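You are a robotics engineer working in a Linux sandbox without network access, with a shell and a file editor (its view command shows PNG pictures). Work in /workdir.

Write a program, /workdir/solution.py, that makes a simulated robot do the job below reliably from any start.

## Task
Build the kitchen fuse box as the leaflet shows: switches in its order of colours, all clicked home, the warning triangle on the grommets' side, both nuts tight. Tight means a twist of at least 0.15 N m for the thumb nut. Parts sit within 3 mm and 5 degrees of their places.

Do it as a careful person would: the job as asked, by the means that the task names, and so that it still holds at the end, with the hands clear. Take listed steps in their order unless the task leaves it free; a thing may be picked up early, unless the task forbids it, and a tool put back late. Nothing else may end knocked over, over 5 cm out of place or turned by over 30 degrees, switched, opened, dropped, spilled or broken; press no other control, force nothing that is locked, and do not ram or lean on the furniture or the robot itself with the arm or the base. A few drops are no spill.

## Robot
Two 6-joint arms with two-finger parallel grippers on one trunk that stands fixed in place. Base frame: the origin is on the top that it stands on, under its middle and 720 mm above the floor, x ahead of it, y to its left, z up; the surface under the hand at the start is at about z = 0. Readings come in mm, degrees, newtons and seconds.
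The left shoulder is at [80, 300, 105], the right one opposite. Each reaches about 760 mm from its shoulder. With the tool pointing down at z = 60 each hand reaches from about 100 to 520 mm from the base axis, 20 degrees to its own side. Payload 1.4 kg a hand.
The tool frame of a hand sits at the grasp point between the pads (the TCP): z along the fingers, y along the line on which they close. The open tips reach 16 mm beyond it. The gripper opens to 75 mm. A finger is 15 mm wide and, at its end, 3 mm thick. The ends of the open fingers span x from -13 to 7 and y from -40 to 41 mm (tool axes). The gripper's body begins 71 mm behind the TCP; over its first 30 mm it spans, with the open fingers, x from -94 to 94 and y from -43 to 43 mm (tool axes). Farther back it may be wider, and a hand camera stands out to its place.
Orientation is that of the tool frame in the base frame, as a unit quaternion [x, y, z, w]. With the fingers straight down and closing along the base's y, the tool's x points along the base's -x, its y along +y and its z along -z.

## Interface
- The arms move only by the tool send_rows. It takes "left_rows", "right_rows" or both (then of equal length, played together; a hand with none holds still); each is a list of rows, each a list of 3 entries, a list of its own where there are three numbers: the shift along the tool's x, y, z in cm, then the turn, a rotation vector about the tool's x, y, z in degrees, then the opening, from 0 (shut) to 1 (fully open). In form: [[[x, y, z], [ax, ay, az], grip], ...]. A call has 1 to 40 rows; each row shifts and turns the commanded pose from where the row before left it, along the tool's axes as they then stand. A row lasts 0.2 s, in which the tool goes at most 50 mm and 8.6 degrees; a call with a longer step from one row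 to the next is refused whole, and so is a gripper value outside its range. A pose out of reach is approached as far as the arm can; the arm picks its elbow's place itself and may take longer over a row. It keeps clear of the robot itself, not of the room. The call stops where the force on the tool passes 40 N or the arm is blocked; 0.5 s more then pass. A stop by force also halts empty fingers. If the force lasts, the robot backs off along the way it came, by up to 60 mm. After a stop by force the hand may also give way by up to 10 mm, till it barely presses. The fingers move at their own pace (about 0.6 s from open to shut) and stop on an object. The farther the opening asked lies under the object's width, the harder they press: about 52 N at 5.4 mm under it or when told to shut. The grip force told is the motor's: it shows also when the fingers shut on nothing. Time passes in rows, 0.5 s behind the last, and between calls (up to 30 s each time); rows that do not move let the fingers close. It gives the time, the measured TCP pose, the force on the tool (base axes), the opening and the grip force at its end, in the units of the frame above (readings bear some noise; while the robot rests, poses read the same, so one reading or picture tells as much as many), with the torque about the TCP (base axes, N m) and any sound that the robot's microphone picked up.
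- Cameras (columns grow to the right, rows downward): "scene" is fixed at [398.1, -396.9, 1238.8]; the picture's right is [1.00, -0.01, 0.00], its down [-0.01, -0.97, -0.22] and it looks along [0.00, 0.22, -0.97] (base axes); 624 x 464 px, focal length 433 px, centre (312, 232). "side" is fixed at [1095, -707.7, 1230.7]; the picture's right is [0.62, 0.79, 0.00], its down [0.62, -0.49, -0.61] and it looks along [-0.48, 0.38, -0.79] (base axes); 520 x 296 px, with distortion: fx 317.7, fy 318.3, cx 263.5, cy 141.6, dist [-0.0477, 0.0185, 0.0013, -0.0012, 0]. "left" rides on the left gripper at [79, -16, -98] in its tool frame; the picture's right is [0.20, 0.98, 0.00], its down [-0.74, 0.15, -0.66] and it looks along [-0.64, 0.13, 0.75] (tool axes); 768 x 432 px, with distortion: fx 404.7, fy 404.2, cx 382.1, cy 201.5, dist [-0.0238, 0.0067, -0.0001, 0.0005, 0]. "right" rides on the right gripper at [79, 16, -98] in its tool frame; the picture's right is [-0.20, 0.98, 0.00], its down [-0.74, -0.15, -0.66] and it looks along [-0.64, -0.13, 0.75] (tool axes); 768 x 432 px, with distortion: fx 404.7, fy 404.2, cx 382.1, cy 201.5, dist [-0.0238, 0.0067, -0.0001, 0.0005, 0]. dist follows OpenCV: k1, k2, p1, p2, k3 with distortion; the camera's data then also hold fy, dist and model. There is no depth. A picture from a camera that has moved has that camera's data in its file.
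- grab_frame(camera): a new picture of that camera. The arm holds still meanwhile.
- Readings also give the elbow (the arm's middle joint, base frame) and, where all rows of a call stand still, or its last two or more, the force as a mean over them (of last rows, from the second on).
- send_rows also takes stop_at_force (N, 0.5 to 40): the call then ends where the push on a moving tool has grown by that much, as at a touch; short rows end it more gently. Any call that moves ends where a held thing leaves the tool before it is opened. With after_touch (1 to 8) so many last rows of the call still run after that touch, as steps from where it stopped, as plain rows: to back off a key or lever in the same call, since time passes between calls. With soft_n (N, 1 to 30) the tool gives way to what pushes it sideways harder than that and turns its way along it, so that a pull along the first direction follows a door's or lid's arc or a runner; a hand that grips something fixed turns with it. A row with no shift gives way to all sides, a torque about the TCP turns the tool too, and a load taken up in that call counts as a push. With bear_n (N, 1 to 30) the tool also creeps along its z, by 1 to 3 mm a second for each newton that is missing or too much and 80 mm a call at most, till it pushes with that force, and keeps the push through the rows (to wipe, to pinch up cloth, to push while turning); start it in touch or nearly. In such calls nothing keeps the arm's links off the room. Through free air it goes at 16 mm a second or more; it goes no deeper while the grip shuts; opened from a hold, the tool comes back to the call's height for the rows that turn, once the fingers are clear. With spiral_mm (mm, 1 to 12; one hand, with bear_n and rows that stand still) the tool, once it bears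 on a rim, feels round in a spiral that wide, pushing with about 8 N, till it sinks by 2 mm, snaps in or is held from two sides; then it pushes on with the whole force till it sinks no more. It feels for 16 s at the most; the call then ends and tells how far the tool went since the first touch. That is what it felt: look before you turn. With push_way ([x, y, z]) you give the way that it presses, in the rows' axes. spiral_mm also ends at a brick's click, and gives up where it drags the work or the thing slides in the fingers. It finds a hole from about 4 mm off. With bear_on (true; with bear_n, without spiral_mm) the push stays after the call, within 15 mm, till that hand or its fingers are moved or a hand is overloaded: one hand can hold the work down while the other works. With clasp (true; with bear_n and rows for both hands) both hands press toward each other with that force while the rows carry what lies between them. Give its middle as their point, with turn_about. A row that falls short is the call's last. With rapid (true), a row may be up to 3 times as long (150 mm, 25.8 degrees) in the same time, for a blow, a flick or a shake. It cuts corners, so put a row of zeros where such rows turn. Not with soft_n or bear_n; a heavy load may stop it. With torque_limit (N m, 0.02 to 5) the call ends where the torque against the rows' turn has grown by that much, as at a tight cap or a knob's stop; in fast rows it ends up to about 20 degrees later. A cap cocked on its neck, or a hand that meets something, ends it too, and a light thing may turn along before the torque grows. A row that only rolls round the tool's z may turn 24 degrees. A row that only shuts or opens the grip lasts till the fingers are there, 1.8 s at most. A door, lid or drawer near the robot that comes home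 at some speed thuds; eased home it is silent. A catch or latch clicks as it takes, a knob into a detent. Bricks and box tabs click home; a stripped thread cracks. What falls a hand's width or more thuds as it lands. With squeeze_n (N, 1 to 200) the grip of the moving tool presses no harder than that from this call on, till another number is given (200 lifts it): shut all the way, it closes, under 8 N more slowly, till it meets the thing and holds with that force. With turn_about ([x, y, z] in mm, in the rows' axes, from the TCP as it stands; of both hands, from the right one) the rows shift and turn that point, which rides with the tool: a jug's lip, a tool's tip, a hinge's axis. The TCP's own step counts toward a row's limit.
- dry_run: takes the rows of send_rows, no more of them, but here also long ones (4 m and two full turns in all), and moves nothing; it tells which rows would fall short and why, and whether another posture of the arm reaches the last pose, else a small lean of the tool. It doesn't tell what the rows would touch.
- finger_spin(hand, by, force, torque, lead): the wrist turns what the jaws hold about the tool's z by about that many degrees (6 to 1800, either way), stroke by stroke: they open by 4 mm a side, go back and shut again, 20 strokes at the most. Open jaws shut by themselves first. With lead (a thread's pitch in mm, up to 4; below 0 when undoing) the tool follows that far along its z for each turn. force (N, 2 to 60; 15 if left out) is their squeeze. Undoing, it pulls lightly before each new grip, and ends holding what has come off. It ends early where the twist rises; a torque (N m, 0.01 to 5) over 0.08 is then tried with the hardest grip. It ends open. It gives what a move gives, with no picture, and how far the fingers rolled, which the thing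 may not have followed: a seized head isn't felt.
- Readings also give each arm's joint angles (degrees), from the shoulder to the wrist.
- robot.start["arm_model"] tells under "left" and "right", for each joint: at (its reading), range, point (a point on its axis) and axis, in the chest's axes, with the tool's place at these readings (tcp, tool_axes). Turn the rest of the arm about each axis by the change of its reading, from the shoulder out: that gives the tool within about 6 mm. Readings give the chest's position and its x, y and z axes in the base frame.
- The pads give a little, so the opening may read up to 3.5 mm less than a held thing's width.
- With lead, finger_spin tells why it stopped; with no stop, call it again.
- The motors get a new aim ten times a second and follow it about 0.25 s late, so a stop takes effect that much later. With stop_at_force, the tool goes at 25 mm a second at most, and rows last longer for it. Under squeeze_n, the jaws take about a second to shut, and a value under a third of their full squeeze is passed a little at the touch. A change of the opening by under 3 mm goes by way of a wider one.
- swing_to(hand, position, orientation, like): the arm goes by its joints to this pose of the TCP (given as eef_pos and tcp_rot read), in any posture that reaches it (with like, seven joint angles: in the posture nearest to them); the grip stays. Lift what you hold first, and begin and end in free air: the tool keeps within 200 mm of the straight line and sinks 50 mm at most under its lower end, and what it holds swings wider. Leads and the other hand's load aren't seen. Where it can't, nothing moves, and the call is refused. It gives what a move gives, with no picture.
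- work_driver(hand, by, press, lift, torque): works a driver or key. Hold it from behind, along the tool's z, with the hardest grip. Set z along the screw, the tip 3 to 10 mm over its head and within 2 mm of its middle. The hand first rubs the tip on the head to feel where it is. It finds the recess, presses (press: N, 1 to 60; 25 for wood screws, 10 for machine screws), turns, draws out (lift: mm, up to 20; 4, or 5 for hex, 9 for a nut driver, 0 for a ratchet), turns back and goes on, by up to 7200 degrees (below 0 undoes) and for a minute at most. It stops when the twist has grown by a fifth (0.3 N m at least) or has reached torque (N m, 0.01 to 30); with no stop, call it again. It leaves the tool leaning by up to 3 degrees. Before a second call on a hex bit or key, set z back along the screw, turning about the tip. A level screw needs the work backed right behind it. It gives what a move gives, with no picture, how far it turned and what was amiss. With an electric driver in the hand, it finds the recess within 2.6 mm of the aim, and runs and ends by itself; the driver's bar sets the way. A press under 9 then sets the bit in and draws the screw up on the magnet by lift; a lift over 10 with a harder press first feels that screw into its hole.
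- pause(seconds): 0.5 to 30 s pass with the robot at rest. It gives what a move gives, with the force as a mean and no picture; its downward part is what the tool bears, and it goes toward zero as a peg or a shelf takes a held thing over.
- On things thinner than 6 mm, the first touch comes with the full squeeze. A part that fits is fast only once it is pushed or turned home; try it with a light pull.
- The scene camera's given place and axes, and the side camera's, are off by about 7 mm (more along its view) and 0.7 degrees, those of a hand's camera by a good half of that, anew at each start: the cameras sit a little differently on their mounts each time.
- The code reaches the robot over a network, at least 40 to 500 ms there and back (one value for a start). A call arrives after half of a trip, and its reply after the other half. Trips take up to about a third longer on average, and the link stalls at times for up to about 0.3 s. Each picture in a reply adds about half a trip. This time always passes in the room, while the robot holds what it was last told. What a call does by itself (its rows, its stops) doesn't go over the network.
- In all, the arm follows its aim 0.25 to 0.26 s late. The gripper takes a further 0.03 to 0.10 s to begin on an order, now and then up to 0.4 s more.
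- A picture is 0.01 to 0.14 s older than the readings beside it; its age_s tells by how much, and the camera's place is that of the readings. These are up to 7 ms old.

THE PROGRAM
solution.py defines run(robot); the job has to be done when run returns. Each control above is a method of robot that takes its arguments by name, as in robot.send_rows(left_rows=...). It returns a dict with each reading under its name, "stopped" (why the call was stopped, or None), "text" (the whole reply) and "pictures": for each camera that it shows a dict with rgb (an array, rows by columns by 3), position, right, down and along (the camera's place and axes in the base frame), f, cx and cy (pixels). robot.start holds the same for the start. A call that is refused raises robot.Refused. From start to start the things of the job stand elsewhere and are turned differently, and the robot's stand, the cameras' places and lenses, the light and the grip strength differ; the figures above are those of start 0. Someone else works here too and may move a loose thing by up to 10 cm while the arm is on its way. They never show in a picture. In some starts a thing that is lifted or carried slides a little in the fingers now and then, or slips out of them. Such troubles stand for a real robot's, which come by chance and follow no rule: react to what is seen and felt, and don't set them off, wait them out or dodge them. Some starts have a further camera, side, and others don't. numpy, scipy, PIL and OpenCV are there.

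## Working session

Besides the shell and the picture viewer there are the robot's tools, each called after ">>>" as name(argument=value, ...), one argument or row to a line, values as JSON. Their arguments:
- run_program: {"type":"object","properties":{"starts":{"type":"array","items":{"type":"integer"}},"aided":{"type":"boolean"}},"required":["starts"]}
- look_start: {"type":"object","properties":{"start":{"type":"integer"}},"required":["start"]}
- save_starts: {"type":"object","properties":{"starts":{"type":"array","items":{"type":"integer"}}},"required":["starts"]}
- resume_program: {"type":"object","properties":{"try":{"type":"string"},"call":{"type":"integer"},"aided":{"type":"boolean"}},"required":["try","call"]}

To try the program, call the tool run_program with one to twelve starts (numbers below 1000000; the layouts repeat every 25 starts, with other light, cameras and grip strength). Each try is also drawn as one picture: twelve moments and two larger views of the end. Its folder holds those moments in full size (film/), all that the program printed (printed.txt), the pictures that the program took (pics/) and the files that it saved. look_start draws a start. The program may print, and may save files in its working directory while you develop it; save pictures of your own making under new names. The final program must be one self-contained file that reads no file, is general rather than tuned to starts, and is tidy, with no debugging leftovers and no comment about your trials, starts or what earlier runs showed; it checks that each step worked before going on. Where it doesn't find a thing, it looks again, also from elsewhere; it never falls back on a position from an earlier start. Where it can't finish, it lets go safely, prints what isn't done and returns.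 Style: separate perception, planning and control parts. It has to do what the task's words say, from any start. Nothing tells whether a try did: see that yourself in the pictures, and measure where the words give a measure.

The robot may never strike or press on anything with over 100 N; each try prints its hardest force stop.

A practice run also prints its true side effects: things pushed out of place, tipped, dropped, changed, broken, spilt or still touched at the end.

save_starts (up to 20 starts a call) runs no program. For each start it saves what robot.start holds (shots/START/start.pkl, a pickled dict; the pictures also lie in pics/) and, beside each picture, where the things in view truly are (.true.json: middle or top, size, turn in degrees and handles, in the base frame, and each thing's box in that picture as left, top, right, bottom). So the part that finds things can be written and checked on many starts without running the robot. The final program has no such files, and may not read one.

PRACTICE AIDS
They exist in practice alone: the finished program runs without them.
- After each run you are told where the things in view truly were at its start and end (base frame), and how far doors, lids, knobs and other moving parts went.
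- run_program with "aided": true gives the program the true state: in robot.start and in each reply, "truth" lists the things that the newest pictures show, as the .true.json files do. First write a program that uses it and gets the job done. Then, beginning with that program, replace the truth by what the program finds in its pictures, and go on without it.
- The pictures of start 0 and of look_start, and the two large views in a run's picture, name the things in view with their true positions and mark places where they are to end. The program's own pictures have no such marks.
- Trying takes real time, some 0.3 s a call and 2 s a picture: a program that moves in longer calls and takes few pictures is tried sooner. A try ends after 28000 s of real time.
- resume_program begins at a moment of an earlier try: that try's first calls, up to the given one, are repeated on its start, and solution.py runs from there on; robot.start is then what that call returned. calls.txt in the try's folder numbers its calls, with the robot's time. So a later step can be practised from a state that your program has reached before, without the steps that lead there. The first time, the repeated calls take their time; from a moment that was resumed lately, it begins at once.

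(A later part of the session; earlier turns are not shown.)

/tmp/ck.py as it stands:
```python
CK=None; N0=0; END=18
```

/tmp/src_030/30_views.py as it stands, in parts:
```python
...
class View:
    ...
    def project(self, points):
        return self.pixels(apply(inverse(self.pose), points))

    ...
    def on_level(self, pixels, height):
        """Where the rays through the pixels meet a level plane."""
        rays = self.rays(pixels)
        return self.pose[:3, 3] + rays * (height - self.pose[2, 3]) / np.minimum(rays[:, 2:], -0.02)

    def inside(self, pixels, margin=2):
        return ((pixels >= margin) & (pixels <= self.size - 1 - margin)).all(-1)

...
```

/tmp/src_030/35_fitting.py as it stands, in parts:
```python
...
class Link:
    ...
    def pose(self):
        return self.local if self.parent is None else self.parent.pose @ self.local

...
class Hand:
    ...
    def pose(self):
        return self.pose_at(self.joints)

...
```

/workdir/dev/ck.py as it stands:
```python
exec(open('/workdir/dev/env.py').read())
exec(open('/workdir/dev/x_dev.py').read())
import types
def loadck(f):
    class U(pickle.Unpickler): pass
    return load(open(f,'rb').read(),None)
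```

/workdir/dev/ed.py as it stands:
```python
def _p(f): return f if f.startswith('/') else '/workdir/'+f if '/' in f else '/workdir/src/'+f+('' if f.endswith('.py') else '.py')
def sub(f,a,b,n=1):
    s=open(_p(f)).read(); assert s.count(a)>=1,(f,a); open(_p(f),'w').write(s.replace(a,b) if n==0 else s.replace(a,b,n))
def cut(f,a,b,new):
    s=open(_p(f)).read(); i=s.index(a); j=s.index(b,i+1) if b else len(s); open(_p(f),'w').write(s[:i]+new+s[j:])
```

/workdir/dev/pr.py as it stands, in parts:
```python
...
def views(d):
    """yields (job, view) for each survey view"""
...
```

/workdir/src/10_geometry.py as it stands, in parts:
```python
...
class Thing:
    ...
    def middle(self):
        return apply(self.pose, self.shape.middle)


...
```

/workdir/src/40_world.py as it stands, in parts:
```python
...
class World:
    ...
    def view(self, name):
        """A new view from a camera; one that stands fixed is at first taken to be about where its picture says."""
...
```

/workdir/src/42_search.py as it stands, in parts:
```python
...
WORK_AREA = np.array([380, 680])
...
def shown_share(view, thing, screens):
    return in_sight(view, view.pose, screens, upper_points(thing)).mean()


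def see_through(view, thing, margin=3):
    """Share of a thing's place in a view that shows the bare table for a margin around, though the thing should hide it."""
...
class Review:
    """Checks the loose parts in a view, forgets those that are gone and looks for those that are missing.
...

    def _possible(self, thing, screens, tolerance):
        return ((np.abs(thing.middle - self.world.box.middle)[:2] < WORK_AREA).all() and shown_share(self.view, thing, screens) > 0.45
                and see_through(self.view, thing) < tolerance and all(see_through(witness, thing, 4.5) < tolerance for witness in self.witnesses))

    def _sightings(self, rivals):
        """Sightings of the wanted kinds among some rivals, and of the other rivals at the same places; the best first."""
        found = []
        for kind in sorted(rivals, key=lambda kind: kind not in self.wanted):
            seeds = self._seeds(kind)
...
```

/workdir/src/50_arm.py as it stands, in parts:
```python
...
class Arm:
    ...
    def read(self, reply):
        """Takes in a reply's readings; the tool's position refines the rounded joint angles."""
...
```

>>> resume_program(
  try="030_start16",
  call=79,
  aided=true,
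)

```text
start 16: the program ran to its end; ended at 489 s after 77 calls; force stops 0; side effects: none; picture: runs/031_start16/film.png
truly, at the start (base frame, mm): busbar comb middle [201.0, 362.0, 5.0], turned 179.0 degrees; cable grommet middle [113.0, -79.0, 10.0], turned -166.0 degrees; cable grommet middle [41.0, 128.0, 10.0], turned -25.0 degrees; fuse box cover middle [535.0, -104.0, 34.0], turned -23.0 degrees; red main switch middle [509.0, 599.0, 41.0], turned -89.0 degrees; surge protector base middle [188.0, 576.0, 29.0], turned 164.0 degrees; black leakage switch middle [375.0, 675.0, 41.0], turned -100.0 degrees; purple hob breaker middle [340.0, 500.0, 41.0], turned -94.0 degrees; blue oven breaker middle [388.0, 398.0, 41.0], turned -88.0 degrees; yellow socket breaker middle [391.0, 596.0, 41.0], turned -76.0 degrees; orange fridge breaker middle [349.0, 443.0, 41.0], turned -102.0 degrees; green light breaker middle [448.0, 551.0, 41.0], turned -93.0 degrees; surge cartridge middle [601.0, 607.0, 12.0], turned 110.0 degrees; blue neutral bar middle [139.0, 260.0, 12.0], turned 84.0 degrees; green earth bar middle [150.0, 415.0, 12.0], turned 156.0 degrees; clear window middle [305.0, -26.0, 9.0], turned -73.0 degrees
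truly, at the end (base frame, mm): busbar comb middle [201.0, 362.0, 5.0], turned 179.0 degrees; cable grommet middle [113.0, -79.0, 10.0], turned -166.0 degrees; cable grommet middle [41.0, 128.0, 10.0], turned -25.0 degrees; fuse box cover middle [535.0, -104.0, 34.0], turned -23.0 degrees; red main switch middle [509.0, 599.0, 41.0], turned -89.0 degrees; surge protector base middle [188.0, 576.0, 29.0], turned 164.0 degrees; black leakage switch middle [375.0, 675.0, 41.0], turned -100.0 degrees; purple hob breaker middle [340.0, 500.0, 41.0], turned -94.0 degrees; blue oven breaker middle [388.0, 398.0, 41.0], turned -88.0 degrees; yellow socket breaker middle [391.0, 596.0, 41.0], turned -76.0 degrees; orange fridge breaker middle [349.0, 443.0, 41.0], turned -102.0 degrees; green light breaker middle [448.0, 551.0, 41.0], turned -93.0 degrees; surge cartridge middle [601.0, 607.0, 12.0], turned 110.0 degrees; blue neutral bar middle [394.0, 245.0, 28.0], turned 91.0 degrees; green earth bar middle [394.0, 165.0, 28.0], turned -90.0 degrees; clear window middle [305.0, -26.0, 9.0], turned -73.0 degrees
done 2 retries 0|  [77 t=489] MISS green earth bar True True [ 0.29 -0.61 -0.14 -0.91 -0.26  0.05]|[77 t=489] wall 147 robot 109|
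```

```bash
cd /workdir; cut -c1-200 runs/031_start16/trace.txt | head -40
```

```text
[0 t=0] === seat 0 blue neutral bar wall 1 robot 0
  [2 t=326] take blue neutral bar [134. 259.  12.] left slant 24 width 14 play 8.8 at [-22.03  -4.31  24.56]
    [6 t=339] fit blue neutral bar edges 0.89 of 263, colours 0.82 [-0.84  0.04  0.33  0.3  -0.01  0.27]  est-true [-5.3 -1.3 -0.4] yaw 0.9 tilt 0
    [9 t=354] fit blue neutral bar edges 0.70 of 256, colours 0.84 [-0.54  0.03 -0.77  0.28  0.06 -0.36]  est-true [-4.9 -1.2 -0.5] yaw 0.6 tilt 0
    settled 0.59 [10 t=358] off  F [-0.1, 0.3, -0.7] w 35.3 
    settled 0.56 [11 t=360] off  F [-0.1, 0.3, 1.1] w 35.3 
  [12 t=362] width 13.4
  [12 t=362] insert
    [16 t=370] fit blue neutral bar edges 0.73 of 223, colours 0.87 [ 1.16 -1.02 -0.83 -1.92  1.09 -0.75]  est-true [-5.2  0.9  0.9] yaw 0.3 tilt 4
    [18 t=374] fit blue neutral bar edges 0.77 of 221, colours 0.89 [ 0.05 -0.33  0.06 -0.98 -0.16 -0.25]  est-true [-5.7  0.4  0.8] yaw -0.2 tilt 2
    settled 1.51 [28 t=389] off [ 0.68 -0.48  8.45  1.05 -0.31 -0.05] F [-1.1, 0.6, -0.7] w 13.5 
    push 4 [30 t=393] off [ 1.1   0.73  0.11  0.08 -0.56  0.4 ] F [0.3, 0.3, 2.8] w 13.5 
    [31] send_rows {} None snap ["left joints allow a turn about the tool's z of: [50.0, -190.0]", 'heard: snap']
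    push 8 [31 t=395] off [ 2.05  0.63 -1.62  0.08 -0.69  0.21] F [-0.5, -1.3, 7.6] w 13.4 snap
  [34 t=399] SEATED blue neutral bar True [ 0.5   0.34 -0.05  0.12 -0.27  0.27]
    [37 t=404] fit blue neutral bar edges 0.82 of 218, colours 0.81 [ 0.7   1.06  1.82  2.44 -1.14  0.17]  est-true [-6.   1.   0.9] yaw -0.4 tilt 0
  [37 t=404] MISS blue neutral bar True True [-0.44 -1.1   0.89 -2.31  0.86  0.44]
[37 t=404] === seat 1 green earth bar wall 78 robot 55
  [37 t=404] take green earth bar [144. 414.  11.] left slant 11 width 14 play 0.0 at [-2.19  0.   23.29]
    [40 t=413] fit green earth bar edges 0.68 of 285, colours 0.85 [-0.41 -0.78 -0.78 -0.01  0.06 -0.11]  est-true [-5.8 -0.2 -0.6] yaw 0.4 tilt 0
    [43 t=421] fit green earth bar edges 0.70 of 259, colours 0.89 [-1.29  0.21 -1.03  0.13  0.1  -0.17]  est-true [-5.  -0.7 -0.6] yaw 0.2 tilt 0
    settled 0.50 [43 t=421] off  F [0.6, 0.9, -0.4] w 26.9 snap
    settled 0.31 [44 t=426] off  F [1.1, -0.7, -1.4] w 26.9 snap
  [45 t=427] width 13.1
  [45 t=427] insert
    [49 t=439] fit green earth bar edges 0.58 of 195, colours 0.83 [ 0.16 -0.56 -0.06 -0.19  0.24 -0.33]  est-true [-5.1  0.7  1.5] yaw 0.1 tilt 1
    [51 t=442] fit green earth bar edges 0.60 of 194, colours 0.85 [-0.06 -0.09 -0.3  -0.05 -0.17 -0.11]  est-true [-4.6  0.8  0.6] yaw 0.0 tilt 0
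    settled 0.71 [52 t=444] off [-0.09 -0.23  8.93 -0.19  0.18 -0.07] F [0.4, -0.8, 0.0] w 13.1 snap
    push 4 [54 t=448] off [-0.11 -0.22  0.8  -0.08  0.37 -0.17] F [1.2, 0.6, 3.0] w 13.1 
    push 8 [55 t=450] off [-0.78 -0.31  0.06 -0.15  0.58 -0.16] F [0.3, -0.4, 7.5] w 13.1 
    push 12 [56 t=451] off [-1.72 -0.34 -0.66 -0.23  0.69 -0.05] F [0.8, -0.5, 12.5] w 13.1 
    push 16 [57 t=453] off [-1.58 -1.09 -1.13 -0.39  0.82 -0.05] F [2.5, -0.3, 15.3] w 13.1 
    [59 t=454] fit green earth bar edges 0.59 of 195, colours 0.85 [-0.36 -0.16 -0.32 -0.28  0.56 -0.22]  est-true [-5.   0.9  0.6] yaw -0.0 tilt 0
  [61 t=459] SEATED green earth bar False [-0.32  0.06  1.43 -0.34  0.73 -0.21]
    [64 t=463] fit green earth bar edges 0.65 of 238, colours 0.89 [ 0.05  0.58 -1.29  1.18 -0.2   0.37]  est-true [-4.7  0.8 -0. ] yaw 0.4 tilt 0
  [64 t=463] MISS green earth bar False True [-0.14  0.55  0.79  0.85  0.52  0.15]
  [64 t=463] press left
    [68 t=472] fit green earth bar edges 0.43 of 240, colours 0.85 [ 0.82 -0.04 -0.15 -0.39 -0.36  0.  ]  est-true [-4.9  0.4  0.6] yaw 0.4 tilt 0
    settled 0.59 [69 t=474] off  F [1.7, -0.4, 1.0] w 0.1 
    push 4 [71 t=478] off  F [1.4, -1.2, 3.7] w 0.1 
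```

```bash
cd /workdir; export OMP_NUM_THREADS=1 OPENBLAS_NUM_THREADS=1; cat dev/pr.py | tail -30; (timeout 400 python dev/pr.py /workdir/runs/030_start24 > /tmp/a.txt 2>&1 & timeout 400 python dev/pr.py /workdir/runs/030_start13 > /tmp/b.txt 2>&1; wait); tail -n 26 /tmp/a.txt | cut -c1-150; tail -n 26 /tmp/b.txt | cut -c1-150
```

```text
    r=Log(d); job=Job(r); D.update(r=r,job=job,t0=time.time(),quiet=1); w=job.world; scenes=0
    for i,(m,a,o,_) in enumerate(r.log):
        r.n=i
        if i==0 or o=='refused': continue
        if m!='grab_frame':
            side=a.get('hand') or ('left' if 'left_rows' in a else 'right'); job.workers[w.hands[side=='right']].arm.read(o); continue
        c=a['camera']
        if c=='scene':
            scenes+=1; v=w.view(c)
            if scenes==1:
                p=find_box(v,v.arms+w.fixtures); w.box=Piece(w.belief,base_shape(),p,on_table(p,30,5)); w.refine(v,w.box)
            elif scenes==2: w.refine(v,w.box); w.scenery=find_stands(v,w.box.pose,v.arms+w.things())
            if scenes>1: yield job,v
            continue
        v=w.look(w.hands[c=='right'])
        if scenes<2:
            g=find_box(v,w.screens(w.box),w.box.pose)
            if g is not None: w.refine(v,w.box,g)
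        else:
            w.refine(v,w.box); v.file=r.pics[i]; yield job,v
if __name__=='__main__':
    install()
    for d in sys.argv[1:]:
        k=0; W=[]
        for job,v in views(d):
            if hasattr(v,'file'):
                t0=time.time(); k+=1; Review(job.world,v,W); print(k,v.file[-14:],f'{time.time()-t0:.1f}s')
                if not job.world.unsure(job.kinds): break
            W.append(v)
        report(job); print('missing',[k.name for k in job.world.missing(job.world.kinds)])
13 /102_right.png 3.7s
    [82 t=0] ADD clear window [ 247. -314.    6.] [0. 0. 1.] 1.20  est-true [ 1.9 -0.1 -2.5] yaw 0.2 tilt 0
14 /105_right.png 5.7s
15 /109_right.png 4.0s
16 /112_right.png 1.7s
17 /116_right.png 1.8s
  PART blue neutral bar [138. 132.  11.] 1.48 True est-true [-2.2 -0.4 -0.8] yaw 0.7 tilt 0
  PART blue breaker [227. 105.  40.] 1.32 True est-true [-2.1  0.3 -1.1] yaw 0.6 tilt 0
  PART orange breaker [312. 145.  40.] 1.18 True est-true [-2.4  0.5 -1.2] yaw 0.5 tilt 0
  PART green breaker [319. 275.  40.] 1.33 True est-true [-2.9  0.5 -1.3] yaw -0.0 tilt 0
  PART purple breaker [299. 182.  40.] 1.18 True est-true [-2.6  0.3 -1.2] yaw -0.3 tilt 0
  PART green earth bar [138.  62.  11.] 1.31 True est-true [-2.1 -0.7 -0.8] yaw 0.1 tilt 0
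  PART busbar comb [ -4. 118.   5.] 1.42 True est-true [-3.1 -0.5 -0.4] yaw 0.3 tilt 90
  PART yellow breaker [194. 316.  40.] 1.37 True est-true [-3.6  0.8 -1.3] yaw -0.2 tilt 0
  PART red main switch [361. 388.  40.] 1.33 True est-true [-2.8  0.8 -1.3] yaw 0.4 tilt 0
  PART surge protector base [224.  54.  29.] 1.23 True est-true [-2.  -0.  -0.3] yaw 0.6 tilt 0
  PART cable grommet [ 377. -424.   10.] 1.25 True est-true [-1.4  1.9 -0.5] yaw 0.1 tilt 0
  PART fuse box cover [ 541. -379.   34.] 1.43 True est-true [-1.9  1.2 -0.1] yaw 0.3 tilt 0
  PART surge cartridge [507. 270.  12.] 1.33 True est-true [-2.2  1.6  0. ] yaw -0.1 tilt 0
  PART black leakage switch [501. 348.  40.] 1.41 True est-true [-2.3  2.  -1.2] yaw 0.7 tilt 0
  PART cable grommet [ 109. -110.   10.] 1.30 True est-true [-2.1 -1.   0.1] yaw 0.0 tilt 0
  PART thumb nut [ 149. -176.    8.] 1.25 True 
  PART thumb nut [ 121. -493.    8.] 1.24 True 
  PART clear window [ 243. -314.    7.] 1.21 True est-true [-1.6 -0.4 -1.5] yaw 0.1 tilt 0
  stands [array([396., -11.])] fences 0
missing ['comb holder']
    [461 t=0] fit box edges 0.27 of 507, colours 0.66 [-0.56 -1.03  0.19 -0.16  0.13 -0.04] BAD 
    [461 t=0] fit purple breaker edges 0.12 of 151, colours 0.59 [ 3.58  0.15  0.07 -0.02  0.02  1.21] BAD est-true [-4.4 -3.2 -0.7] yaw 0.2 tilt 0
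89 /509_right.png 8.8s
    [463 t=0] fit purple breaker edges 0.19 of 106, colours 0.54 [ 5.25 -0.38 -0.18  0.06  0.03  5.94] BAD est-true [-4.4 -3.2 -0.7] yaw 0.2 tilt 0
90 /511_right.png 7.9s
91 /522_right.png 0.8s
    [477 t=0] fit purple breaker edges 0.15 of 109, colours 0.07 [ 6.38 -6.24 -0.34 -0.14  0.01 -0.79] BAD est-true [-4.4 -3.2 -0.7] yaw 0.2 tilt 0
    [477 t=0] FORGET purple breaker [351.  89.  40.] 1.48
92 /525_right.png 4.8s
93 /528_right.png 7.3s
    [490 t=0] fit box edges 0.26 of 509, colours 0.59 [-0.51 -1.    0.13 -0.15  0.1  -0.03] BAD 
    [490 t=0] fit blue breaker edges 0.17 of 224, colours 0.66 [  5.27 -12.73  -1.25  -0.27  -0.04   5.98] BAD est-true [-4.6 -3.1 -0.1] yaw 0.3 tilt 
94 /539_right.png 5.8s
    [492 t=0] fit blue breaker edges 0.21 of 218, colours 0.75 [ 4.3  -9.33 -0.17  0.18 -0.01 10.05] BAD est-true [-4.5 -3.1 -0.1] yaw 0.3 tilt 0
95 /541_right.png 6.8s
    [509 t=0] fit blue breaker edges 0.12 of 142, colours 0.48 [-6.67 -4.16 -0.1  -0.07 -0.   -3.47] BAD est-true [-4.6 -3.1 -0.1] yaw 0.3 tilt 0
    [509 t=0] FORGET blue breaker [354.  -7.  41.] 0.97
96 /558_right.png 5.7s
97 /561_right.png 13.3s
98 /564_right.png 6.5s
    [526 t=0] fit box edges 0.19 of 483, colours 0.56 [ 1.62 -0.24 -0.93 -0.03 -0.4   0.12] BAD 
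    [526 t=0] fit orange breaker edges 0.01 of 139, colours 0.86 [ 0.19 -1.3   0.   -0.01  0.    0.01] BAD est-true [-4.  -3.1 -0.4] yaw 0.4 tilt 0
99 /576_right.png 3.2s
    [528 t=0] fit box edges 0.19 of 565, colours 0.53 [-0.46 -0.69 -0.1  -0.19  0.1  -0.03] BAD 
    [528 t=0] fit orange breaker edges 0.01 of 136, colours 0.83 [-0.41 -0.24  0.15  0.01  0.01  0.25] BAD est-true [-4.  -3.1 -0.4] yaw 0.4 tilt 0
100 /578_right.png
```

```bash
cd /workdir; grep -v " fit " /tmp/b.txt | head -70 | cut -c1-150; grep -n "surveyed\|PART" runs/030_start13/trace.txt | head -24 | cut -c1-150
```

```text
    [36 t=0] ADD surge cartridge [445. 295.  12.] [0. 0. 1.] 1.37  est-true [-4.8  1.2  0. ] yaw -0.5 tilt 0
    [36 t=0] ADD green breaker [360. 156.  40.] [0. 0. 1.] 1.31  est-true [-4.3  0.1 -1.3] yaw -0.6 tilt 0
    [36 t=0] ADD purple breaker [349.  90.  40.] [0. 0. 1.] 1.14  est-true [-5.6 -1.7 -1.3] yaw 0.2 tilt 0
    [36 t=0] ADD blue breaker [354.  -7.  40.] [0. 0. 1.] 0.94  est-true [-5.4 -3.1 -1.3] yaw -1.8 tilt 0
    [36 t=0] ADD orange breaker [354.  42.  40.] [0. 0. 1.] 0.93  est-true [-5.1 -1.8 -1.2] yaw 0.0 tilt 0
    [36 t=0] ADD black leakage switch [472. 171.  40.] [0. 0. 1.] 1.38  est-true [-5.1 -1.5 -1.3] yaw 0.4 tilt 0
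    [36 t=0] ADD surge protector base [631. 262.  28.] [0. 0. 1.] 1.11  est-true [-4.5 -1.  -0.5] yaw 0.7 tilt 0
1 /047_right.png 34.5s
    [41 t=0] FORGET green breaker [360. 155.  40.] 1.31
    [41 t=0] ADD green breaker [360. 155.  40.] [0. 0. 1.] 1.33  est-true [-4.  -1.4 -1.2] yaw 0.6 tilt 0
    [41 t=0] ADD red main switch [250. 189.  40.] [0. 0. 1.] 1.26  est-true [-4.6 -1.1 -1.2] yaw 0.5 tilt 0
2 s/054_left.png 13.0s
    [44 t=0] FORGET surge protector base [630. 262.  29.] 1.11
    [44 t=0] ADD green earth bar [215.   5.  11.] [0. 0. 1.] 1.30  est-true [-4.4 -3.3 -0.8] yaw 0.6 tilt 0
    [44 t=0] ADD yellow breaker [348. 243.  40.] [0. 0. 1.] 1.26  est-true [-4.6 -0.7 -1.2] yaw 0.1 tilt 0
    [44 t=0] ADD blue neutral bar [ 161. -106.   11.] [0. 0. 1.] 1.26  est-true [-5.3 -8.  -0.8] yaw 0.4 tilt 0
    [44 t=0] ADD surge protector base [633. 262.  28.] [0. 0. 1.] 1.17  est-true [-2.4 -1.3 -0.5] yaw 1.0 tilt 0
3 s/058_left.png 17.6s
    [49 t=0] ADD fuse box cover [ 577. -502.   34.] [0. 0. 1.] 1.30  est-true [-5.7  2.  -0.3] yaw 0.0 tilt 0
    [49 t=0] ADD cable grommet [ 304. -394.   10.] [0. 0. 1.] 1.25  est-true [-9.6  2.1  0.2] yaw 0.2 tilt 0
4 /064_right.png 6.8s
    [52 t=0] FORGET cable grommet [ 310. -397.   10.] 1.25
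    [52 t=0] ADD cable grommet [ 309. -395.   10.] [0. 0. 1.] 1.32  est-true [-5.1  1.   0.2] yaw 0.5 tilt 0
    [52 t=0] ADD clear window [ 178. -433.    6.] [0. 0. 1.] 1.26  est-true [-7.6  4.4 -2.5] yaw 0.4 tilt 0
5 /068_right.png 6.6s
6 /072_right.png 7.0s
7 /076_right.png 6.1s
8 s/082_left.png 7.1s
9 s/086_left.png 3.9s
10 s/089_left.png 3.7s
11 s/093_left.png 3.4s
12 s/096_left.png 5.8s
13 /102_right.png 3.0s
14 /106_right.png 3.5s
15 /109_right.png 1.0s
16 /113_right.png 2.0s
17 /116_right.png 2.1s
    [95 t=0] ADD cable grommet [ 101. -594.   10.] [0. 0. 1.] 1.38  est-true [-0.4 -4.2  0.1] yaw 1.4 tilt 0
18 /119_right.png 3.4s
19 /123_right.png 2.8s
20 /126_right.png 1.5s
21 /129_right.png 0.9s
22 /133_right.png 1.1s
23 /136_right.png 1.1s
24 /139_right.png 0.7s
25 /143_right.png 1.8s
    [119 t=0] ADD busbar comb [128. 202.   5.] [0. 1. 0.] 1.36  est-true [-5.4 -1.3 -0.2] yaw -0.1 tilt 90
26 /146_right.png 2.8s
27 s/152_left.png 5.0s
28 s/155_left.png 2.1s
29 s/159_left.png 1.6s
30 s/162_left.png 1.8s
31 s/165_left.png 1.5s
32 s/170_left.png 2.0s
33 s/173_left.png 1.3s
34 s/176_left.png 1.1s
35 /182_right.png 1.0s
36 /185_right.png 1.0s
37 /189_right.png 1.7s
38 /192_right.png 1.3s
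39 /202_right.png 0.8s
40 /204_right.png 0.8s
41 /213_right.png 0.7s
    [185 t=0] FORGET blue neutral bar [160. -99.  12.] 1.46
42 /218_right.png 1.3s
43 /223_right.png 1.1s
44 /232_right.png 1.1s
45 /235_right.png 2.4s
46 /239_right.png 1.0s
47 /248_right.png 1.5s
63:  [154 t=492] surveyed, missing ['thumb nut', 'comb holder'] wall 1387 robot 368
64:  PART surge cartridge [446. 291.  12.] 1.42 True est-true [-4.2 -3.1 -0.4] yaw -0.6 tilt 0
65:  PART purple breaker [351.  89.  40.] 1.32 True est-true [-4.1 -2.6 -1. ] yaw -0.1 tilt 0
66:  PART blue breaker [354.  -7.  40.] 1.37 True est-true [-4.8 -3.1 -0.6] yaw -0.2 tilt 0
67:  PART orange breaker [355.  41.  40.] 1.35 True est-true [-4.  -2.8 -0.8] yaw -0.1 tilt 0
68:  PART black leakage switch [473. 169.  40.] 1.50 True est-true [-3.8 -3.  -1.1] yaw -0.2 tilt 0
69:  PART green breaker [360. 153.  40.] 1.47 True est-true [-4. -3. -1.] yaw 0.2 tilt 0
70:  PART red main switch [251. 188.  40.] 1.26 True est-true [-4.1 -2.4 -1.5] yaw 0.3 tilt 0
71:  PART green earth bar [215.   5.  11.] 1.33 True est-true [-3.9 -2.6 -0.5] yaw 0.2 tilt 0
72:  PART yellow breaker [349. 242.  40.] 1.32 True est-true [-3.8 -2.4 -1.5] yaw 0.1 tilt 0
73:  PART blue neutral bar [ 162. -102.   12.] 1.29 True est-true [-3.6 -4.  -0. ] yaw 0.1 tilt 0
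74:  PART surge protector base [631. 259.  29.] 1.24 True est-true [-4.2 -3.7 -0.4] yaw 0.2 tilt 0
75:  PART fuse box cover [ 577. -507.   34.] 1.33 True est-true [-5.6 -2.8  0.3] yaw -0.4 tilt 0
76:  PART cable grommet [ 308. -398.   11.] 1.48 True est-true [-6.1 -2.5  0.7] yaw -0.1 tilt 0
77:  PART clear window [ 179. -437.    7.] 1.29 True est-true [-6.5  0.1 -1.7] yaw -0.4 tilt 0
78:  PART cable grommet [  95. -592.   10.] 1.38 True est-true [-6.1 -1.8  0.1] yaw 0.2 tilt 0
79:  PART busbar comb [128. 201.   5.] 1.36 True est-true [-4.9 -1.8 -0.2] yaw -0.2 tilt 90
438:  [806 t=1931] surveyed, missing [] wall 3419 robot 1739
```

```bash
cd /workdir; sed -n 424,440p runs/030_start13/trace.txt | cut -c1-150; sed -n 3,63p runs/030_start13/trace.txt | grep target | awk '{print $4,$5,$6,$7}' | tr '\n' ';'; sed -n 80,81p runs/030_start13/trace.txt; for r in runs/030_start*/ runs/029_start*/; do echo $r $(grep -m1 surveyed $r/trace.txt | cut -c1-90); done
```

```text
[789 t=1891] === seat 15 thumb nut wall 3361 robot 1696
  [789 t=1891] survey 20 ['thumb nut']
    [790 t=1891] target [196.  -1.  15.]
    [794 t=1899] fit fuse box cover edges 0.82 of 36, colours 0.92 [-0.14  0.76  0.41  0.15  0.04 -0.07]  est-true [-4.3 -2.2  2. ] yaw -0.0 tilt 0
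    [794 t=1899] target [131.  11.  15.]
    [797 t=1907] fit fuse box cover edges 0.81 of 128, colours 0.97 [ 0.07  0.18  0.34  0.09 -0.13  0.16]  est-true [-4.1 -2.2  2.2] yaw 0.1 tilt 0
    [797 t=1907] target [  -5. -292.   15.]
    [800 t=1914] fit clear window edges 0.09 of 171, colours 0.94 [-0.76 -4.13  2.13 -0.55  0.08 -0.05] BAD est-true [-3.3  1.7 -0.8] yaw -0.2 tilt 0
    [800 t=1914] target [ 389. -565.   15.]
    [803 t=1923] fit fuse box cover edges 0.93 of 10, colours 1.00 [ 0.73  0.31 -0.19  0.03  0.09 -0.01] BAD est-true [-4.1 -2.2  2.2] yaw 0.1 tilt 0
    [803 t=1923] ADD thumb nut [ 293. -339.    8.] [0. 0. 1.] 1.30 
    [803 t=1923] ADD thumb nut [ 392. -571.    8.] [0. 0. 1.] 1.18 
    [803 t=1923] target [ 371. -575.   15.]
    [806 t=1931] fit fuse box cover edges 0.89 of 230, colours 0.93 [-0.24 -0.34 -0.34 -0.09  0.08  0.2 ]  est-true [-3.9 -2.   2. ] yaw 0.2 tilt 0
  [806 t=1931] surveyed, missing [] wall 3419 robot 1739
  [806 t=1931] take thumb nut [ 392. -571.    8.] right slant 0 width 24.4 at [-0.  -0.  21.9]
    [809 t=1940] fit fuse box cover edges 1.00 of 13, colours 1.00 [ 0.02 -0.02 -0.02 -0.02  0.   -0.01] BAD est-true [-4. -2.  2.] yaw 0.2 tilt 0
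[358. 78. 15.] ;[341. 126. 15.] ;[325. 195. 15.] ;[ 578. -468. 15.];[ 536. -509. 15.];[ 140. -452. 15.];[153. -94. 15.] ;[633. 266. 15.] ;[508. 424. 15.] ;[460. 447. 15.] ;[144. 425. 15.] ;[-10. 393. 15.] ;[ -21. -311. 15.];[ 300. -383. 15.];[ 651. -396. 15.];[ 654. -400. 15.];[ 381. -745. 15.];[ 196. -773. 15.];[ 78. -600. 15.];[ 2. -763. 15.];[ 89. -760. 15.];[ 125. -760. 15.];[ 667. -763. 15.];[ 676. -771. 15.];[ 677. -776. 15.];[44. 68. 15.] ;[120. 209. 15.] ;[-26. 106. 15.] ;[597. 118. 15.] ;[358. 452. 15.] ;[574. 403. 15.] ;[585. 405. 15.] ;[109. 474. 15.] ;[-22. 417. 15.] ;[-36. -92. 15.] ;[ -25. -757. 15.];  stands [array([ 459., -130.])] fences 36
[154 t=492] === seat 0 blue neutral bar wall 1389 robot 368
runs/030_start13/ [154 t=492] surveyed, missing ['thumb nut', 'comb holder'] wall 1387 robot 368
runs/030_start14/ [103 t=397] surveyed, missing [] wall 1160 robot 275
runs/030_start15/ [113 t=524] surveyed, missing [] wall 1608 robot 355
runs/030_start16/ [79 t=314] surveyed, missing ['comb holder'] wall 1046 robot 238
runs/030_start17/ [138 t=489] surveyed, missing [] wall 1366 robot 334
runs/030_start18/ [124 t=472] surveyed, missing [] wall 1344 robot 304
runs/030_start21/ [152 t=537] surveyed, missing [] wall 1515 robot 364
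runs/030_start22/ [88 t=363] surveyed, missing [] wall 1173 robot 237
runs/030_start23/ [93 t=386] surveyed, missing [] wall 1188 robot 263
runs/030_start24/ [155 t=538] surveyed, missing ['orange breaker'] wall 1462 robot 376
runs/030_start7/ [90 t=348] surveyed, missing [] wall 1133 robot 248
runs/030_start9/ [72 t=285] surveyed, missing [] wall 924 robot 207
runs/029_start0/ [81 t=277] surveyed, missing [] wall 710 robot 185
runs/029_start10/ [92 t=330] surveyed, missing ['comb holder'] wall 864 robot 220
runs/029_start11/ [95 t=337] surveyed, missing [] wall 871 robot 233
runs/029_start12/ [156 t=538] surveyed, missing ['clear window'] wall 1271 robot 359
runs/029_start19/ [150 t=614] surveyed, missing ['cable grommet', 'thumb nut', 'comb holder'] wall 1791 ro
runs/029_start2/ [75 t=237] surveyed, missing [] wall 629 robot 169
runs/029_start20/ [146 t=461] surveyed, missing ['blue breaker', 'green breaker'] wall 1222 robot 321
runs/029_start3/ [116 t=388] surveyed, missing [] wall 968 robot 268
runs/029_start4/ [94 t=310] surveyed, missing ['comb holder'] wall 649 robot 223
runs/029_start5/ [154 t=536] surveyed, missing ['busbar comb'] wall 1305 robot 370
runs/029_start6/ [77 t=240] surveyed, missing [] wall 593 robot 176
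runs/029_start8/ [90 t=298] surveyed, missing [] wall 728 robot 211
```

View /workdir/shots/13/pics/000_scene.png

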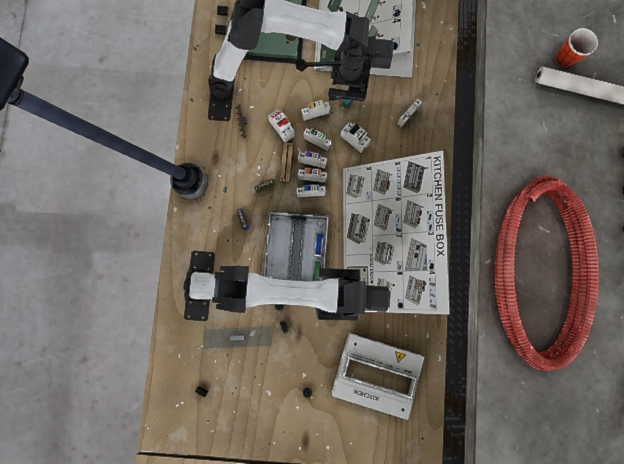

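```bash
cd /workdir; export OMP_NUM_THREADS=1 OPENBLAS_NUM_THREADS=1; cat > /tmp/t4.py <<'EOF'
exec(open('/workdir/dev/pr.py').read().split("if __name__")[0])
k=0; W=[]
NUTS=np.array([[293,-339,8.],[392,-571,8]])
of=Review._flat
def flat(s,kind,seed):
    r=of(s,kind,seed)
    if kind.name=='thumb nut': print('   flat',s.view.on_level(seed,16)[0].round(),r and round(r.score,2))
    return r
Review._flat=flat
op=Review._possible
def poss(s,t,scr,tol):
    r=op(s,t,scr,tol)
    if t.shape is nutk.shape and np.linalg.norm(NUTS-t.middle,axis=1).min()<20: print('      poss',r,t.middle.round(),f'share {shown_share(s.view,t,scr):.2f} own {see_through(s.view,t):.2f}',[round(see_through(w,t,4.5),2) for w in s.witnesses])
    return r
Review._possible=poss
for job,v in views('/workdir/runs/030_start13'):
    nutk=[k for k in job.kinds if k.name=='thumb nut'][0]
    if hasattr(v,'file'):
        k+=1; px=v.project(NUTS); print(k,v.file[-14:],px.round(),v.inside(px),np.linalg.norm(NUTS-v.pose[:3,3],axis=1).round())
        if k>=4: Review(job.world,v,W)
        if k>=7: break
    W.append(v)
EOF
python /tmp/t4.py 2>&1 | cut -c1-170
```

```text
1 /047_right.png [[-125.  450.]
 [-248.  756.]] [False False] [465. 663.]
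2 s/054_left.png [[585. 341.]
 [672. 335.]] [ True  True] [664. 886.]
3 s/058_left.png [[239. 338.]
 [271. 372.]] [ True  True] [763. 999.]
4 /064_right.png [[-13. 325.]
 [353. 379.]] [False  True] [385. 341.]
   flat [ 303. -394.   16.] None
5 /068_right.png [[ 42. 219.]
 [341. 277.]] [ True  True] [434. 359.]
      poss False [ 291. -336.    8.] share 1.00 own 0.00 [0.08, 0.07, 0.0, 0.0, 0.0, 0.61]
   flat [ 291. -338.   16.] None
   flat [ 758. -804.   16.] None
   flat [ 309. -394.   16.] None
   flat [ 760. -698.   16.] None
6 /072_right.png [[382. -90.]
 [488. 192.]] [False  True] [294. 412.]
   flat [  96. -588.   16.] None
      poss False [ 389. -570.    8.] share 1.00 own 0.00 [0.0, 0.0, 0.0, 0.29, 0.0, 0.0, 0.0]
   flat [ 386. -569.   16.] None
   flat [ 191. -424.   16.] None
7 /076_right.png [[257. 386.]
 [167. 566.]] [ True False] [441. 632.]
```

```bash
cd /workdir; export OMP_NUM_THREADS=1 OPENBLAS_NUM_THREADS=1; cat > /tmp/e4.py <<'EOF'
exec(open('/workdir/dev/ed.py').read())
sub('42_search',"""    def _possible(self, thing, screens, tolerance):
        return ((np.abs(thing.middle - self.world.box.middle)[:2] < WORK_AREA).all() and shown_share(self.view, thing, screens) > 0.45
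                and see_through(self.view, thing) < tolerance and all(see_through(witness, thing, 4.5) < tolerance for witness in self.witnesses))
""","""    def _possible(self, thing, screens, tolerance):
        \"\"\"Whether a thing may be at its place; a hand's camera is less sure of its aim than a fixed one.\"\"\"
        def denies(witness):
            return see_through(witness, thing, np.linalg.norm(thing.middle - witness.pose[:3, 3]) / (40 if witness.camera.parent else 280)) > tolerance

        return ((np.abs(thing.middle - self.world.box.middle)[:2] < WORK_AREA).all() and shown_share(self.view, thing, screens) > 0.45
                and see_through(self.view, thing) < tolerance and not any(map(denies, self.witnesses)))
""")
EOF
python /tmp/e4.py; sed -i "s/        k=0; W=\[\]/        k=0; W=[]; last=int(glob.glob(d+'\/ck_0_*')[0][:-4].split('_')[-1])/; s/if not job.world.unsure(job.kinds): break/if not job.world.unsure(job.kinds) or D['r'].n>=last-1: break/" dev/pr.py; (timeout 570 python dev/pr.py /workdir/runs/030_start13 /workdir/runs/029_start20 /workdir/runs/029_start12 > /tmp/a.txt 2>&1 & timeout 570 python dev/pr.py /workdir/runs/029_start19 /workdir/runs/029_start5 /workdir/runs/030_start21 > /tmp/b.txt 2>&1; wait); for f in /tmp/a.txt /tmp/b.txt; do grep -B1 -A0 -m100 "PART" $f | grep -v PART | grep png; grep "missing\|False est\|False $" $f | cut -c1-150;  awk '/PART/ && /est-true/' $f | python -c "
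import sys,re
for l in sys.stdin:
    v=[float(x) for x in re.search(r'est-true \[(.*?)\]',l).group(1).split()]
    if max(map(abs,v))>12: print(l.strip())"; done
```

```text
36 /185_right.png 1.3s
36 /179_right.png 1.4s
missing ['thumb nut', 'comb holder']
29 /161_right.png 5.2s
missing ['comb holder']
```

```bash
cd /workdir; grep -v " fit " /tmp/a.txt | cut -c1-130 | awk '/png/{printf "%s:%s ",$1,$NF; next}{print}' | grep -v "PART" | head -70;  grep -v " fit " /tmp/b.txt | cut -c1-130 | awk '/png/{printf "%s:%s ",$1,$NF; next}{print}' | grep -v "PART" | head -90
```

```text
    [36 t=0] ADD surge cartridge [445. 295.  12.] [0. 0. 1.] 1.37  est-true [-4.8  1.2  0. ] yaw -0.5 tilt 0
    [36 t=0] ADD green breaker [360. 156.  40.] [0. 0. 1.] 1.31  est-true [-4.3  0.1 -1.3] yaw -0.6 tilt 0
    [36 t=0] ADD purple breaker [349.  90.  40.] [0. 0. 1.] 1.14  est-true [-5.6 -1.7 -1.3] yaw 0.2 tilt 0
    [36 t=0] ADD blue breaker [354.  -7.  40.] [0. 0. 1.] 0.94  est-true [-5.4 -3.1 -1.3] yaw -1.8 tilt 0
    [36 t=0] ADD orange breaker [354.  42.  40.] [0. 0. 1.] 0.93  est-true [-5.1 -1.8 -1.2] yaw 0.0 tilt 0
    [36 t=0] ADD black leakage switch [472. 171.  40.] [0. 0. 1.] 1.38  est-true [-5.1 -1.5 -1.3] yaw 0.4 tilt 0
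    [36 t=0] ADD surge protector base [631. 262.  28.] [0. 0. 1.] 1.11  est-true [-4.5 -1.  -0.5] yaw 0.7 tilt 0
1:37.9s     [41 t=0] FORGET green breaker [360. 155.  40.] 1.31
    [41 t=0] ADD green breaker [360. 155.  40.] [0. 0. 1.] 1.33  est-true [-4.  -1.4 -1.2] yaw 0.6 tilt 0
    [41 t=0] ADD red main switch [250. 189.  40.] [0. 0. 1.] 1.26  est-true [-4.6 -1.1 -1.2] yaw 0.5 tilt 0
2:14.6s     [44 t=0] FORGET surge protector base [630. 262.  29.] 1.11
    [44 t=0] ADD green earth bar [215.   5.  11.] [0. 0. 1.] 1.30  est-true [-4.4 -3.3 -0.8] yaw 0.6 tilt 0
    [44 t=0] ADD yellow breaker [348. 243.  40.] [0. 0. 1.] 1.26  est-true [-4.6 -0.7 -1.2] yaw 0.1 tilt 0
    [44 t=0] ADD blue neutral bar [ 161. -106.   11.] [0. 0. 1.] 1.26  est-true [-5.3 -8.  -0.8] yaw 0.4 tilt 0
    [44 t=0] ADD surge protector base [633. 262.  28.] [0. 0. 1.] 1.17  est-true [-2.4 -1.3 -0.5] yaw 1.0 tilt 0
3:17.2s     [49 t=0] ADD fuse box cover [ 577. -502.   34.] [0. 0. 1.] 1.30  est-true [-5.7  2.  -0.3] yaw 0.0 tilt 0
    [49 t=0] ADD cable grommet [ 304. -394.   10.] [0. 0. 1.] 1.25  est-true [-9.6  2.1  0.2] yaw 0.2 tilt 0
4:6.3s     [52 t=0] FORGET cable grommet [ 310. -397.   10.] 1.25
    [52 t=0] ADD cable grommet [ 309. -395.   10.] [0. 0. 1.] 1.32  est-true [-5.1  1.   0.2] yaw 0.5 tilt 0
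    [52 t=0] ADD clear window [ 178. -433.    6.] [0. 0. 1.] 1.26  est-true [-7.6  4.4 -2.5] yaw 0.4 tilt 0
5:7.8s     [55 t=0] ADD thumb nut [ 390. -569.    8.] [0. 0. 1.] 1.09  
    [55 t=0] ADD cable grommet [  98. -589.   10.] [0. 0. 1.] 1.01  est-true [-3.4  0.8  0.1] yaw 0.4 tilt 0
6:10.2s 7:6.3s 8:8.0s 9:4.1s 10:4.5s 11:3.6s 12:6.6s     [80 t=0] FORGET cable grommet [  98. -589.   10.] 1.01
    [80 t=0] ADD cable grommet [ 101. -590.   10.] [0. 0. 1.] 0.98  est-true [ 0.1 -0.5  0.1] yaw 0.1 tilt 0
13:5.2s 14:5.2s 15:0.9s 16:1.9s 17:2.2s 18:1.4s 19:1.1s 20:2.4s 21:0.7s 22:0.5s 23:1.2s 24:0.8s 25:1.7s     [119 t=0] ADD busbar comb [128. 204.   5.] [0. 1. 0.] 1.36  est-true [-5.2  0.8 -0.2] yaw -0.3 tilt 90
  stands [array([ 461., -129.])] fences 0
missing ['thumb nut', 'comb holder']
    [36 t=0] ADD fuse box cover [ 430. -147.   34.] [0. 0. 1.] 1.17  est-true [ 0.4 -8.4 -0.2] yaw -0.8 tilt 0
1:13.6s     [39 t=0] ADD cable grommet [230.  23.  10.] [0. 0. 1.] 1.29  est-true [ 1.4 -5.4  0.2] yaw 0.1 tilt 0
    [39 t=0] ADD cable grommet [ 164. -178.   10.] [0. 0. 1.] 1.18  est-true [ 0.7 -4.9  0.2] yaw 0.4 tilt 0
2:10.0s     [42 t=0] ADD thumb nut [ 132. -238.    8.] [0. 0. 1.] 1.09  
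    [42 t=0] ADD thumb nut [ 238. -308.    8.] [0. 0. 1.] 1.07  
    [42 t=0] ADD clear window [133. -54.   6.] [0. 0. 1.] 1.35  est-true [ 1.  -4.8 -2.5] yaw 0.1 tilt 0
3:13.1s     [47 t=0] ADD green earth bar [408. 651.  11.] [0. 0. 1.] 1.37  est-true [ 5.5 -5.2 -0.8] yaw -0.2 tilt 0
    [47 t=0] ADD green breaker [307. 488.  40.] [0. 0. 1.] 1.27  est-true [ 3.  -7.7 -1.2] yaw -0.3 tilt 0
    [47 t=0] ADD orange breaker [351. 374.  40.] [0. 0. 1.] 1.23  est-true [ 3.5 -9.  -1.2] yaw 0.4 tilt 0
    [47 t=0] ADD yellow breaker [305. 553.  40.] [0. 0. 1.] 1.12  est-true [ 2.9 -7.7 -1.2] yaw 0.3 tilt 0
    [47 t=0] ADD purple breaker [353. 436.  40.] [0. 0. 1.] 1.10  est-true [ 3.5 -8.4 -1.2] yaw 0.1 tilt 0
    [47 t=0] ADD busbar comb [124. 165.   5.] [0. 1. 0.] 1.09  est-true [ 1.5 -9.6 -0.2] yaw 0.6 tilt 90
    [47 t=0] ADD surge protector base [289. 321.  28.] [0. 0. 1.] 0.91  est-true [ 273.7 -141.3   19.5] yaw -17.4 tilt 90
4:22.2s     [50 t=0] ADD surge cartridge [127. 647.  12.] [0. 0. 1.] 1.07  est-true [ 2.2 -5.4  0.1] yaw -0.2 tilt 0
5:17.5s     [53 t=0] ADD blue neutral bar [ 71. 542.  11.] [0. 0. 1.] 1.13  est-true [ 3.  -8.5 -0.8] yaw -0.4 tilt 0
6:10.1s 7:4.9s 8:5.7s 9:3.3s     [65 t=0] ADD red main switch [606. 590.  40.] [0. 0. 1.] 1.07  est-true [ 3.  -7.7 -1.3] yaw 0.7 tilt 0
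    [65 t=0] ADD black leakage switch [424. 531.  40.] [0. 0. 1.] 1.20  est-true [ 2.9 -7.5 -1.3] yaw 0.2 tilt 0
10:16.8s 11:3.3s 12:6.7s 13:4.8s 14:6.6s     [80 t=0] FORGET surge protector base [288. 322.  29.] 0.91
15:5.1s 16:2.4s 17:2.1s 18:1.8s     [92 t=0] ADD surge protector base [ 16. 454.   9.] [-1.  0.  0.] 1.11  est-true [ 1.  -8.2 -0.3] yaw -9.1 tilt 90
19:4.5s     [96 t=0] FORGET surge protector base [ 17. 454.   9.] 1.11
    [37 t=0] ADD fuse box cover [580. -88.  34.] [0. 0. 1.] 1.33  est-true [-8.   4.5 -0.2] yaw 0.8 tilt 0
    [37 t=0] ADD clear window [370. -86.   6.] [0. 0. 1.] 1.28  est-true [-7.9  3.  -2.5] yaw 0.8 tilt 0
1:18.2s 2:4.8s     [45 t=0] ADD surge cartridge [474. 742.  12.] [0. 0. 1.] 1.44  est-true [-5.8  3.5  0.1] yaw 1.2 tilt 0
    [45 t=0] ADD blue breaker [259. 389.  40.] [0. 0. 1.] 1.31  est-true [-5.4  2.2 -1.2] yaw 0.1 tilt 0
    [45 t=0] ADD yellow breaker [260. 601.  40.] [0. 0. 1.] 1.27  est-true [-7.3  1.7 -1.3] yaw 0.7 tilt 0
    [45 t=0] ADD green breaker [365. 547.  40.] [0. 0. 1.] 1.12  est-true [-6.2  2.5 -1.2] yaw 0.4 tilt 0
    [45 t=0] ADD purple breaker [330. 500.  40.] [0. 0. 1.] 1.11  est-true [-6.5  1.9 -1.2] yaw 0.3 tilt 0
    [45 t=0] ADD surge protector base [368. 398.  28.] [0. 0. 1.] 0.95  est-true [-197.9 -190.7   -0.5] yaw 69.4 tilt 0
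3:28.3s     [48 t=0] ADD red main switch [464. 555.  40.] [0. 0. 1.] 1.18  est-true [-6.3  3.  -1.3] yaw 0.2 tilt 0
    [48 t=0] ADD black leakage switch [511. 669.  40.] [0. 0. 1.] 1.31  est-true [-6.5  3.6 -1.3] yaw 0.3 tilt 0
    [48 t=0] ADD busbar comb [448. 458.   5.] [0. 1. 0.] 1.18  est-true [-6.4  2.8 -0.2] yaw 0.4 tilt 90
4:22.2s     [51 t=0] ADD blue neutral bar [ 80. 496.  11.] [0. 0. 1.] 1.39  est-true [-6.   1.7 -0.8] yaw 2.9 tilt 0
    [51 t=0] FORGET surge protector base [367. 399.  29.] 0.95
    [51 t=0] ADD orange breaker [367. 399.  40.] [0. 0. 1.] 1.12  est-true [-7.4  3.  -1.2] yaw 0.8 tilt 0
    [51 t=0] ADD surge protector base [558. 590.  28.] [0. 0. 1.] 0.91  est-true [-7.6  1.3 -0.5] yaw -0.5 tilt 0
5:13.8s     [54 t=0] ADD green earth bar [153. 678.  11.] [0. 0. 1.] 1.45  est-true [-6.4  2.  -0.8] yaw 0.1 tilt 0
6:7.8s     [57 t=0] FORGET blue neutral bar [ 75. 488.  11.] 1.39
    [57 t=0] ADD blue neutral bar [ 79. 496.  11.] [0. 0. 1.] 1.35  est-true [-6.6  2.  -0.8] yaw -0.0 tilt 0
7:11.7s 8:4.4s     [63 t=0] ADD cable grommet [447. 304.  10.] [0. 0. 1.] 1.27  est-true [-6.6  2.   0.1] yaw 0.7 tilt 0
9:8.8s 10:7.4s 11:1.4s     [72 t=0] ADD thumb nut [185.  53.   8.] [0. 0. 1.] 1.33  
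    [72 t=0] ADD cable grommet [222. -72.  10.] [0. 0. 1.] 1.14  est-true [-6.2  2.8  0.2] yaw 0.4 tilt 0
12:5.7s 13:6.2s     [80 t=0] ADD thumb nut [ 125. -273.    8.] [0. 0. 1.] 1.14  
  stands [array([490., 293.])] fences 0
missing ['comb holder']
    [37 t=0] ADD surge cartridge [94. -3. 12.] [0. 0. 1.] 1.40  est-true [ 2.3 -1.1  0.1] yaw -1.0 tilt 0
    [37 t=0] ADD blue neutral bar [395. 130.  11.] [0. 0. 1.] 1.30  est-true [ 1.3  1.4 -0.8] yaw 0.6 tilt 0
    [37 t=0] ADD purple breaker [292. 103.  40.] [0. 0. 1.] 1.21  est-true [-0.2 -0.4 -1.2] yaw 0.5 tilt 0
    [37 t=0] ADD orange breaker [371.  21.  40.] [0. 0. 1.] 1.19  est-true [-0.2 -0.8 -1.2] yaw -0.0 tilt 0
    [37 t=0] ADD blue breaker [251. -10.  40.] [0. 0. 1.] 1.16  est-true [-0.4 -0.8 -1.2] yaw 0.5 tilt 0
    [37 t=0] ADD green breaker [328.  59.  40.] [0. 0. 1.] 1.13  est-true [-1.1 -0.  -1.2] yaw -0.1 tilt 0
    [37 t=0] ADD comb holder [228.  84.   6.] [0. 0. 1.] 1.28  
    [37 t=0] ADD surge protector base [452. 222.  28.] [0. 0. 1.] 0.96  est-true [289.6  32.7  -0.5] yaw 43.7 tilt 0
1:38.0s     [40 t=0] FORGET surge protector base [452. 222.  29.] 0.96
    [40 t=0] ADD yellow breaker [326. 215.  40.] [0. 0. 1.] 1.25  est-true [-0.6 -0.3 -1.3] yaw -0.6 tilt 0
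    [40 t=0] ADD red main switch [342. 281.  40.] [0. 0. 1.] 1.22  est-true [-1.1 -0.8 -1.2] yaw -0.0 tilt 0
    [40 t=0] ADD black leakage switch [450. 231.  40.] [0. 0. 1.] 1.31  est-true [ 1.  -0.2 -1.2] yaw -0.4 tilt 0
2:17.4s     [45 t=0] FORGET red main switch [342. 283.  40.] 1.24
    [45 t=0] ADD red main switch [342. 283.  40.] [0. 0. 1.] 1.33  est-true [-1.   0.6 -1.2] yaw -0.1 tilt 0
3:14.3s     [50 t=0] ADD fuse box cover [ 466. -521.   34.] [0. 0. 1.] 1.34  est-true [ 0.5 -1.9 -0.2] yaw -0.0 tilt 0
4:4.9s 5:4.7s     [56 t=0] ADD cable grommet [ 103. -416.   10.] [0. 0. 1.] 1.25  est-true [-0.4  0.5  0.2] yaw -0.1 tilt 0
    [56 t=0] ADD clear window [ 222. -457.    6.] [0. 0. 1.] 1.32  est-true [ 0.3  0.2 -2.5] yaw 0.1 tilt 0
6:5.8s     [59 t=0] ADD thumb nut [ 121. -564.    8.] [0. 0. 1.] 1.04  
7:6.9s     [62 t=0] ADD cable grommet [ 159. -314.   10.] [0. 0. 1.] 1.34  est-true [3.7 2.1 0.2] yaw 0.5 tilt 0
    [62 t=0] ADD thumb nut [   8. -407.    8.] [0. 0. 1.] 1.21  
8:6.5s 9:5.1s 10:2.4s     [71 t=0] ADD green earth bar [ 128. -148.   11.] [0. 0. 1.] 1.02  est-true [ 3.7  0.  -0.8] yaw 0.7 tilt 0
11:6.0s 12:6.1s     [79 t=0] ADD surge protector base [164. 189.  28.] [0. 0. 1.] 1.27  est-true [ 1.8 -0.3 -0.5] yaw 0.2 tilt 0
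13:5.9s 14:7.9s 15:3.8s 16:0.7s 17:0.8s 18:1.2s 19:1.9s 20:1.9s 21:1.8s 22:3.7s 23:3.5s 24:2.8s     [119 t=0] FORGET green earth bar [ 128. -148.   11.] 0.75
25:4.6s 26:4.9s 27:2.2s 28:2.5s 29:3.2s 30:1.6s 31:1.2s 32:0.9s 33:1.1s 34:1.4s 35:0.4s 
```

```bash
cd /workdir; sed -n 80,88p src/30_views.py
```

```text
    def bareness(self):
        """For each pixel, the distance to the nearest one that does not show the bare table."""
        tones = tone(cv2.blur(self.rgb, (2, 2)))
        rivals = np.max([likeness(tones, colour) for colour in (WHITE, GREY, SLATE, BRASS, YELLOW, ORANGE)], 0)
        return cv2.distanceTransform((likeness(tones, WOOD) > np.maximum(rivals, 0.2)).astype(np.uint8), cv2.DIST_L2, 3)
```

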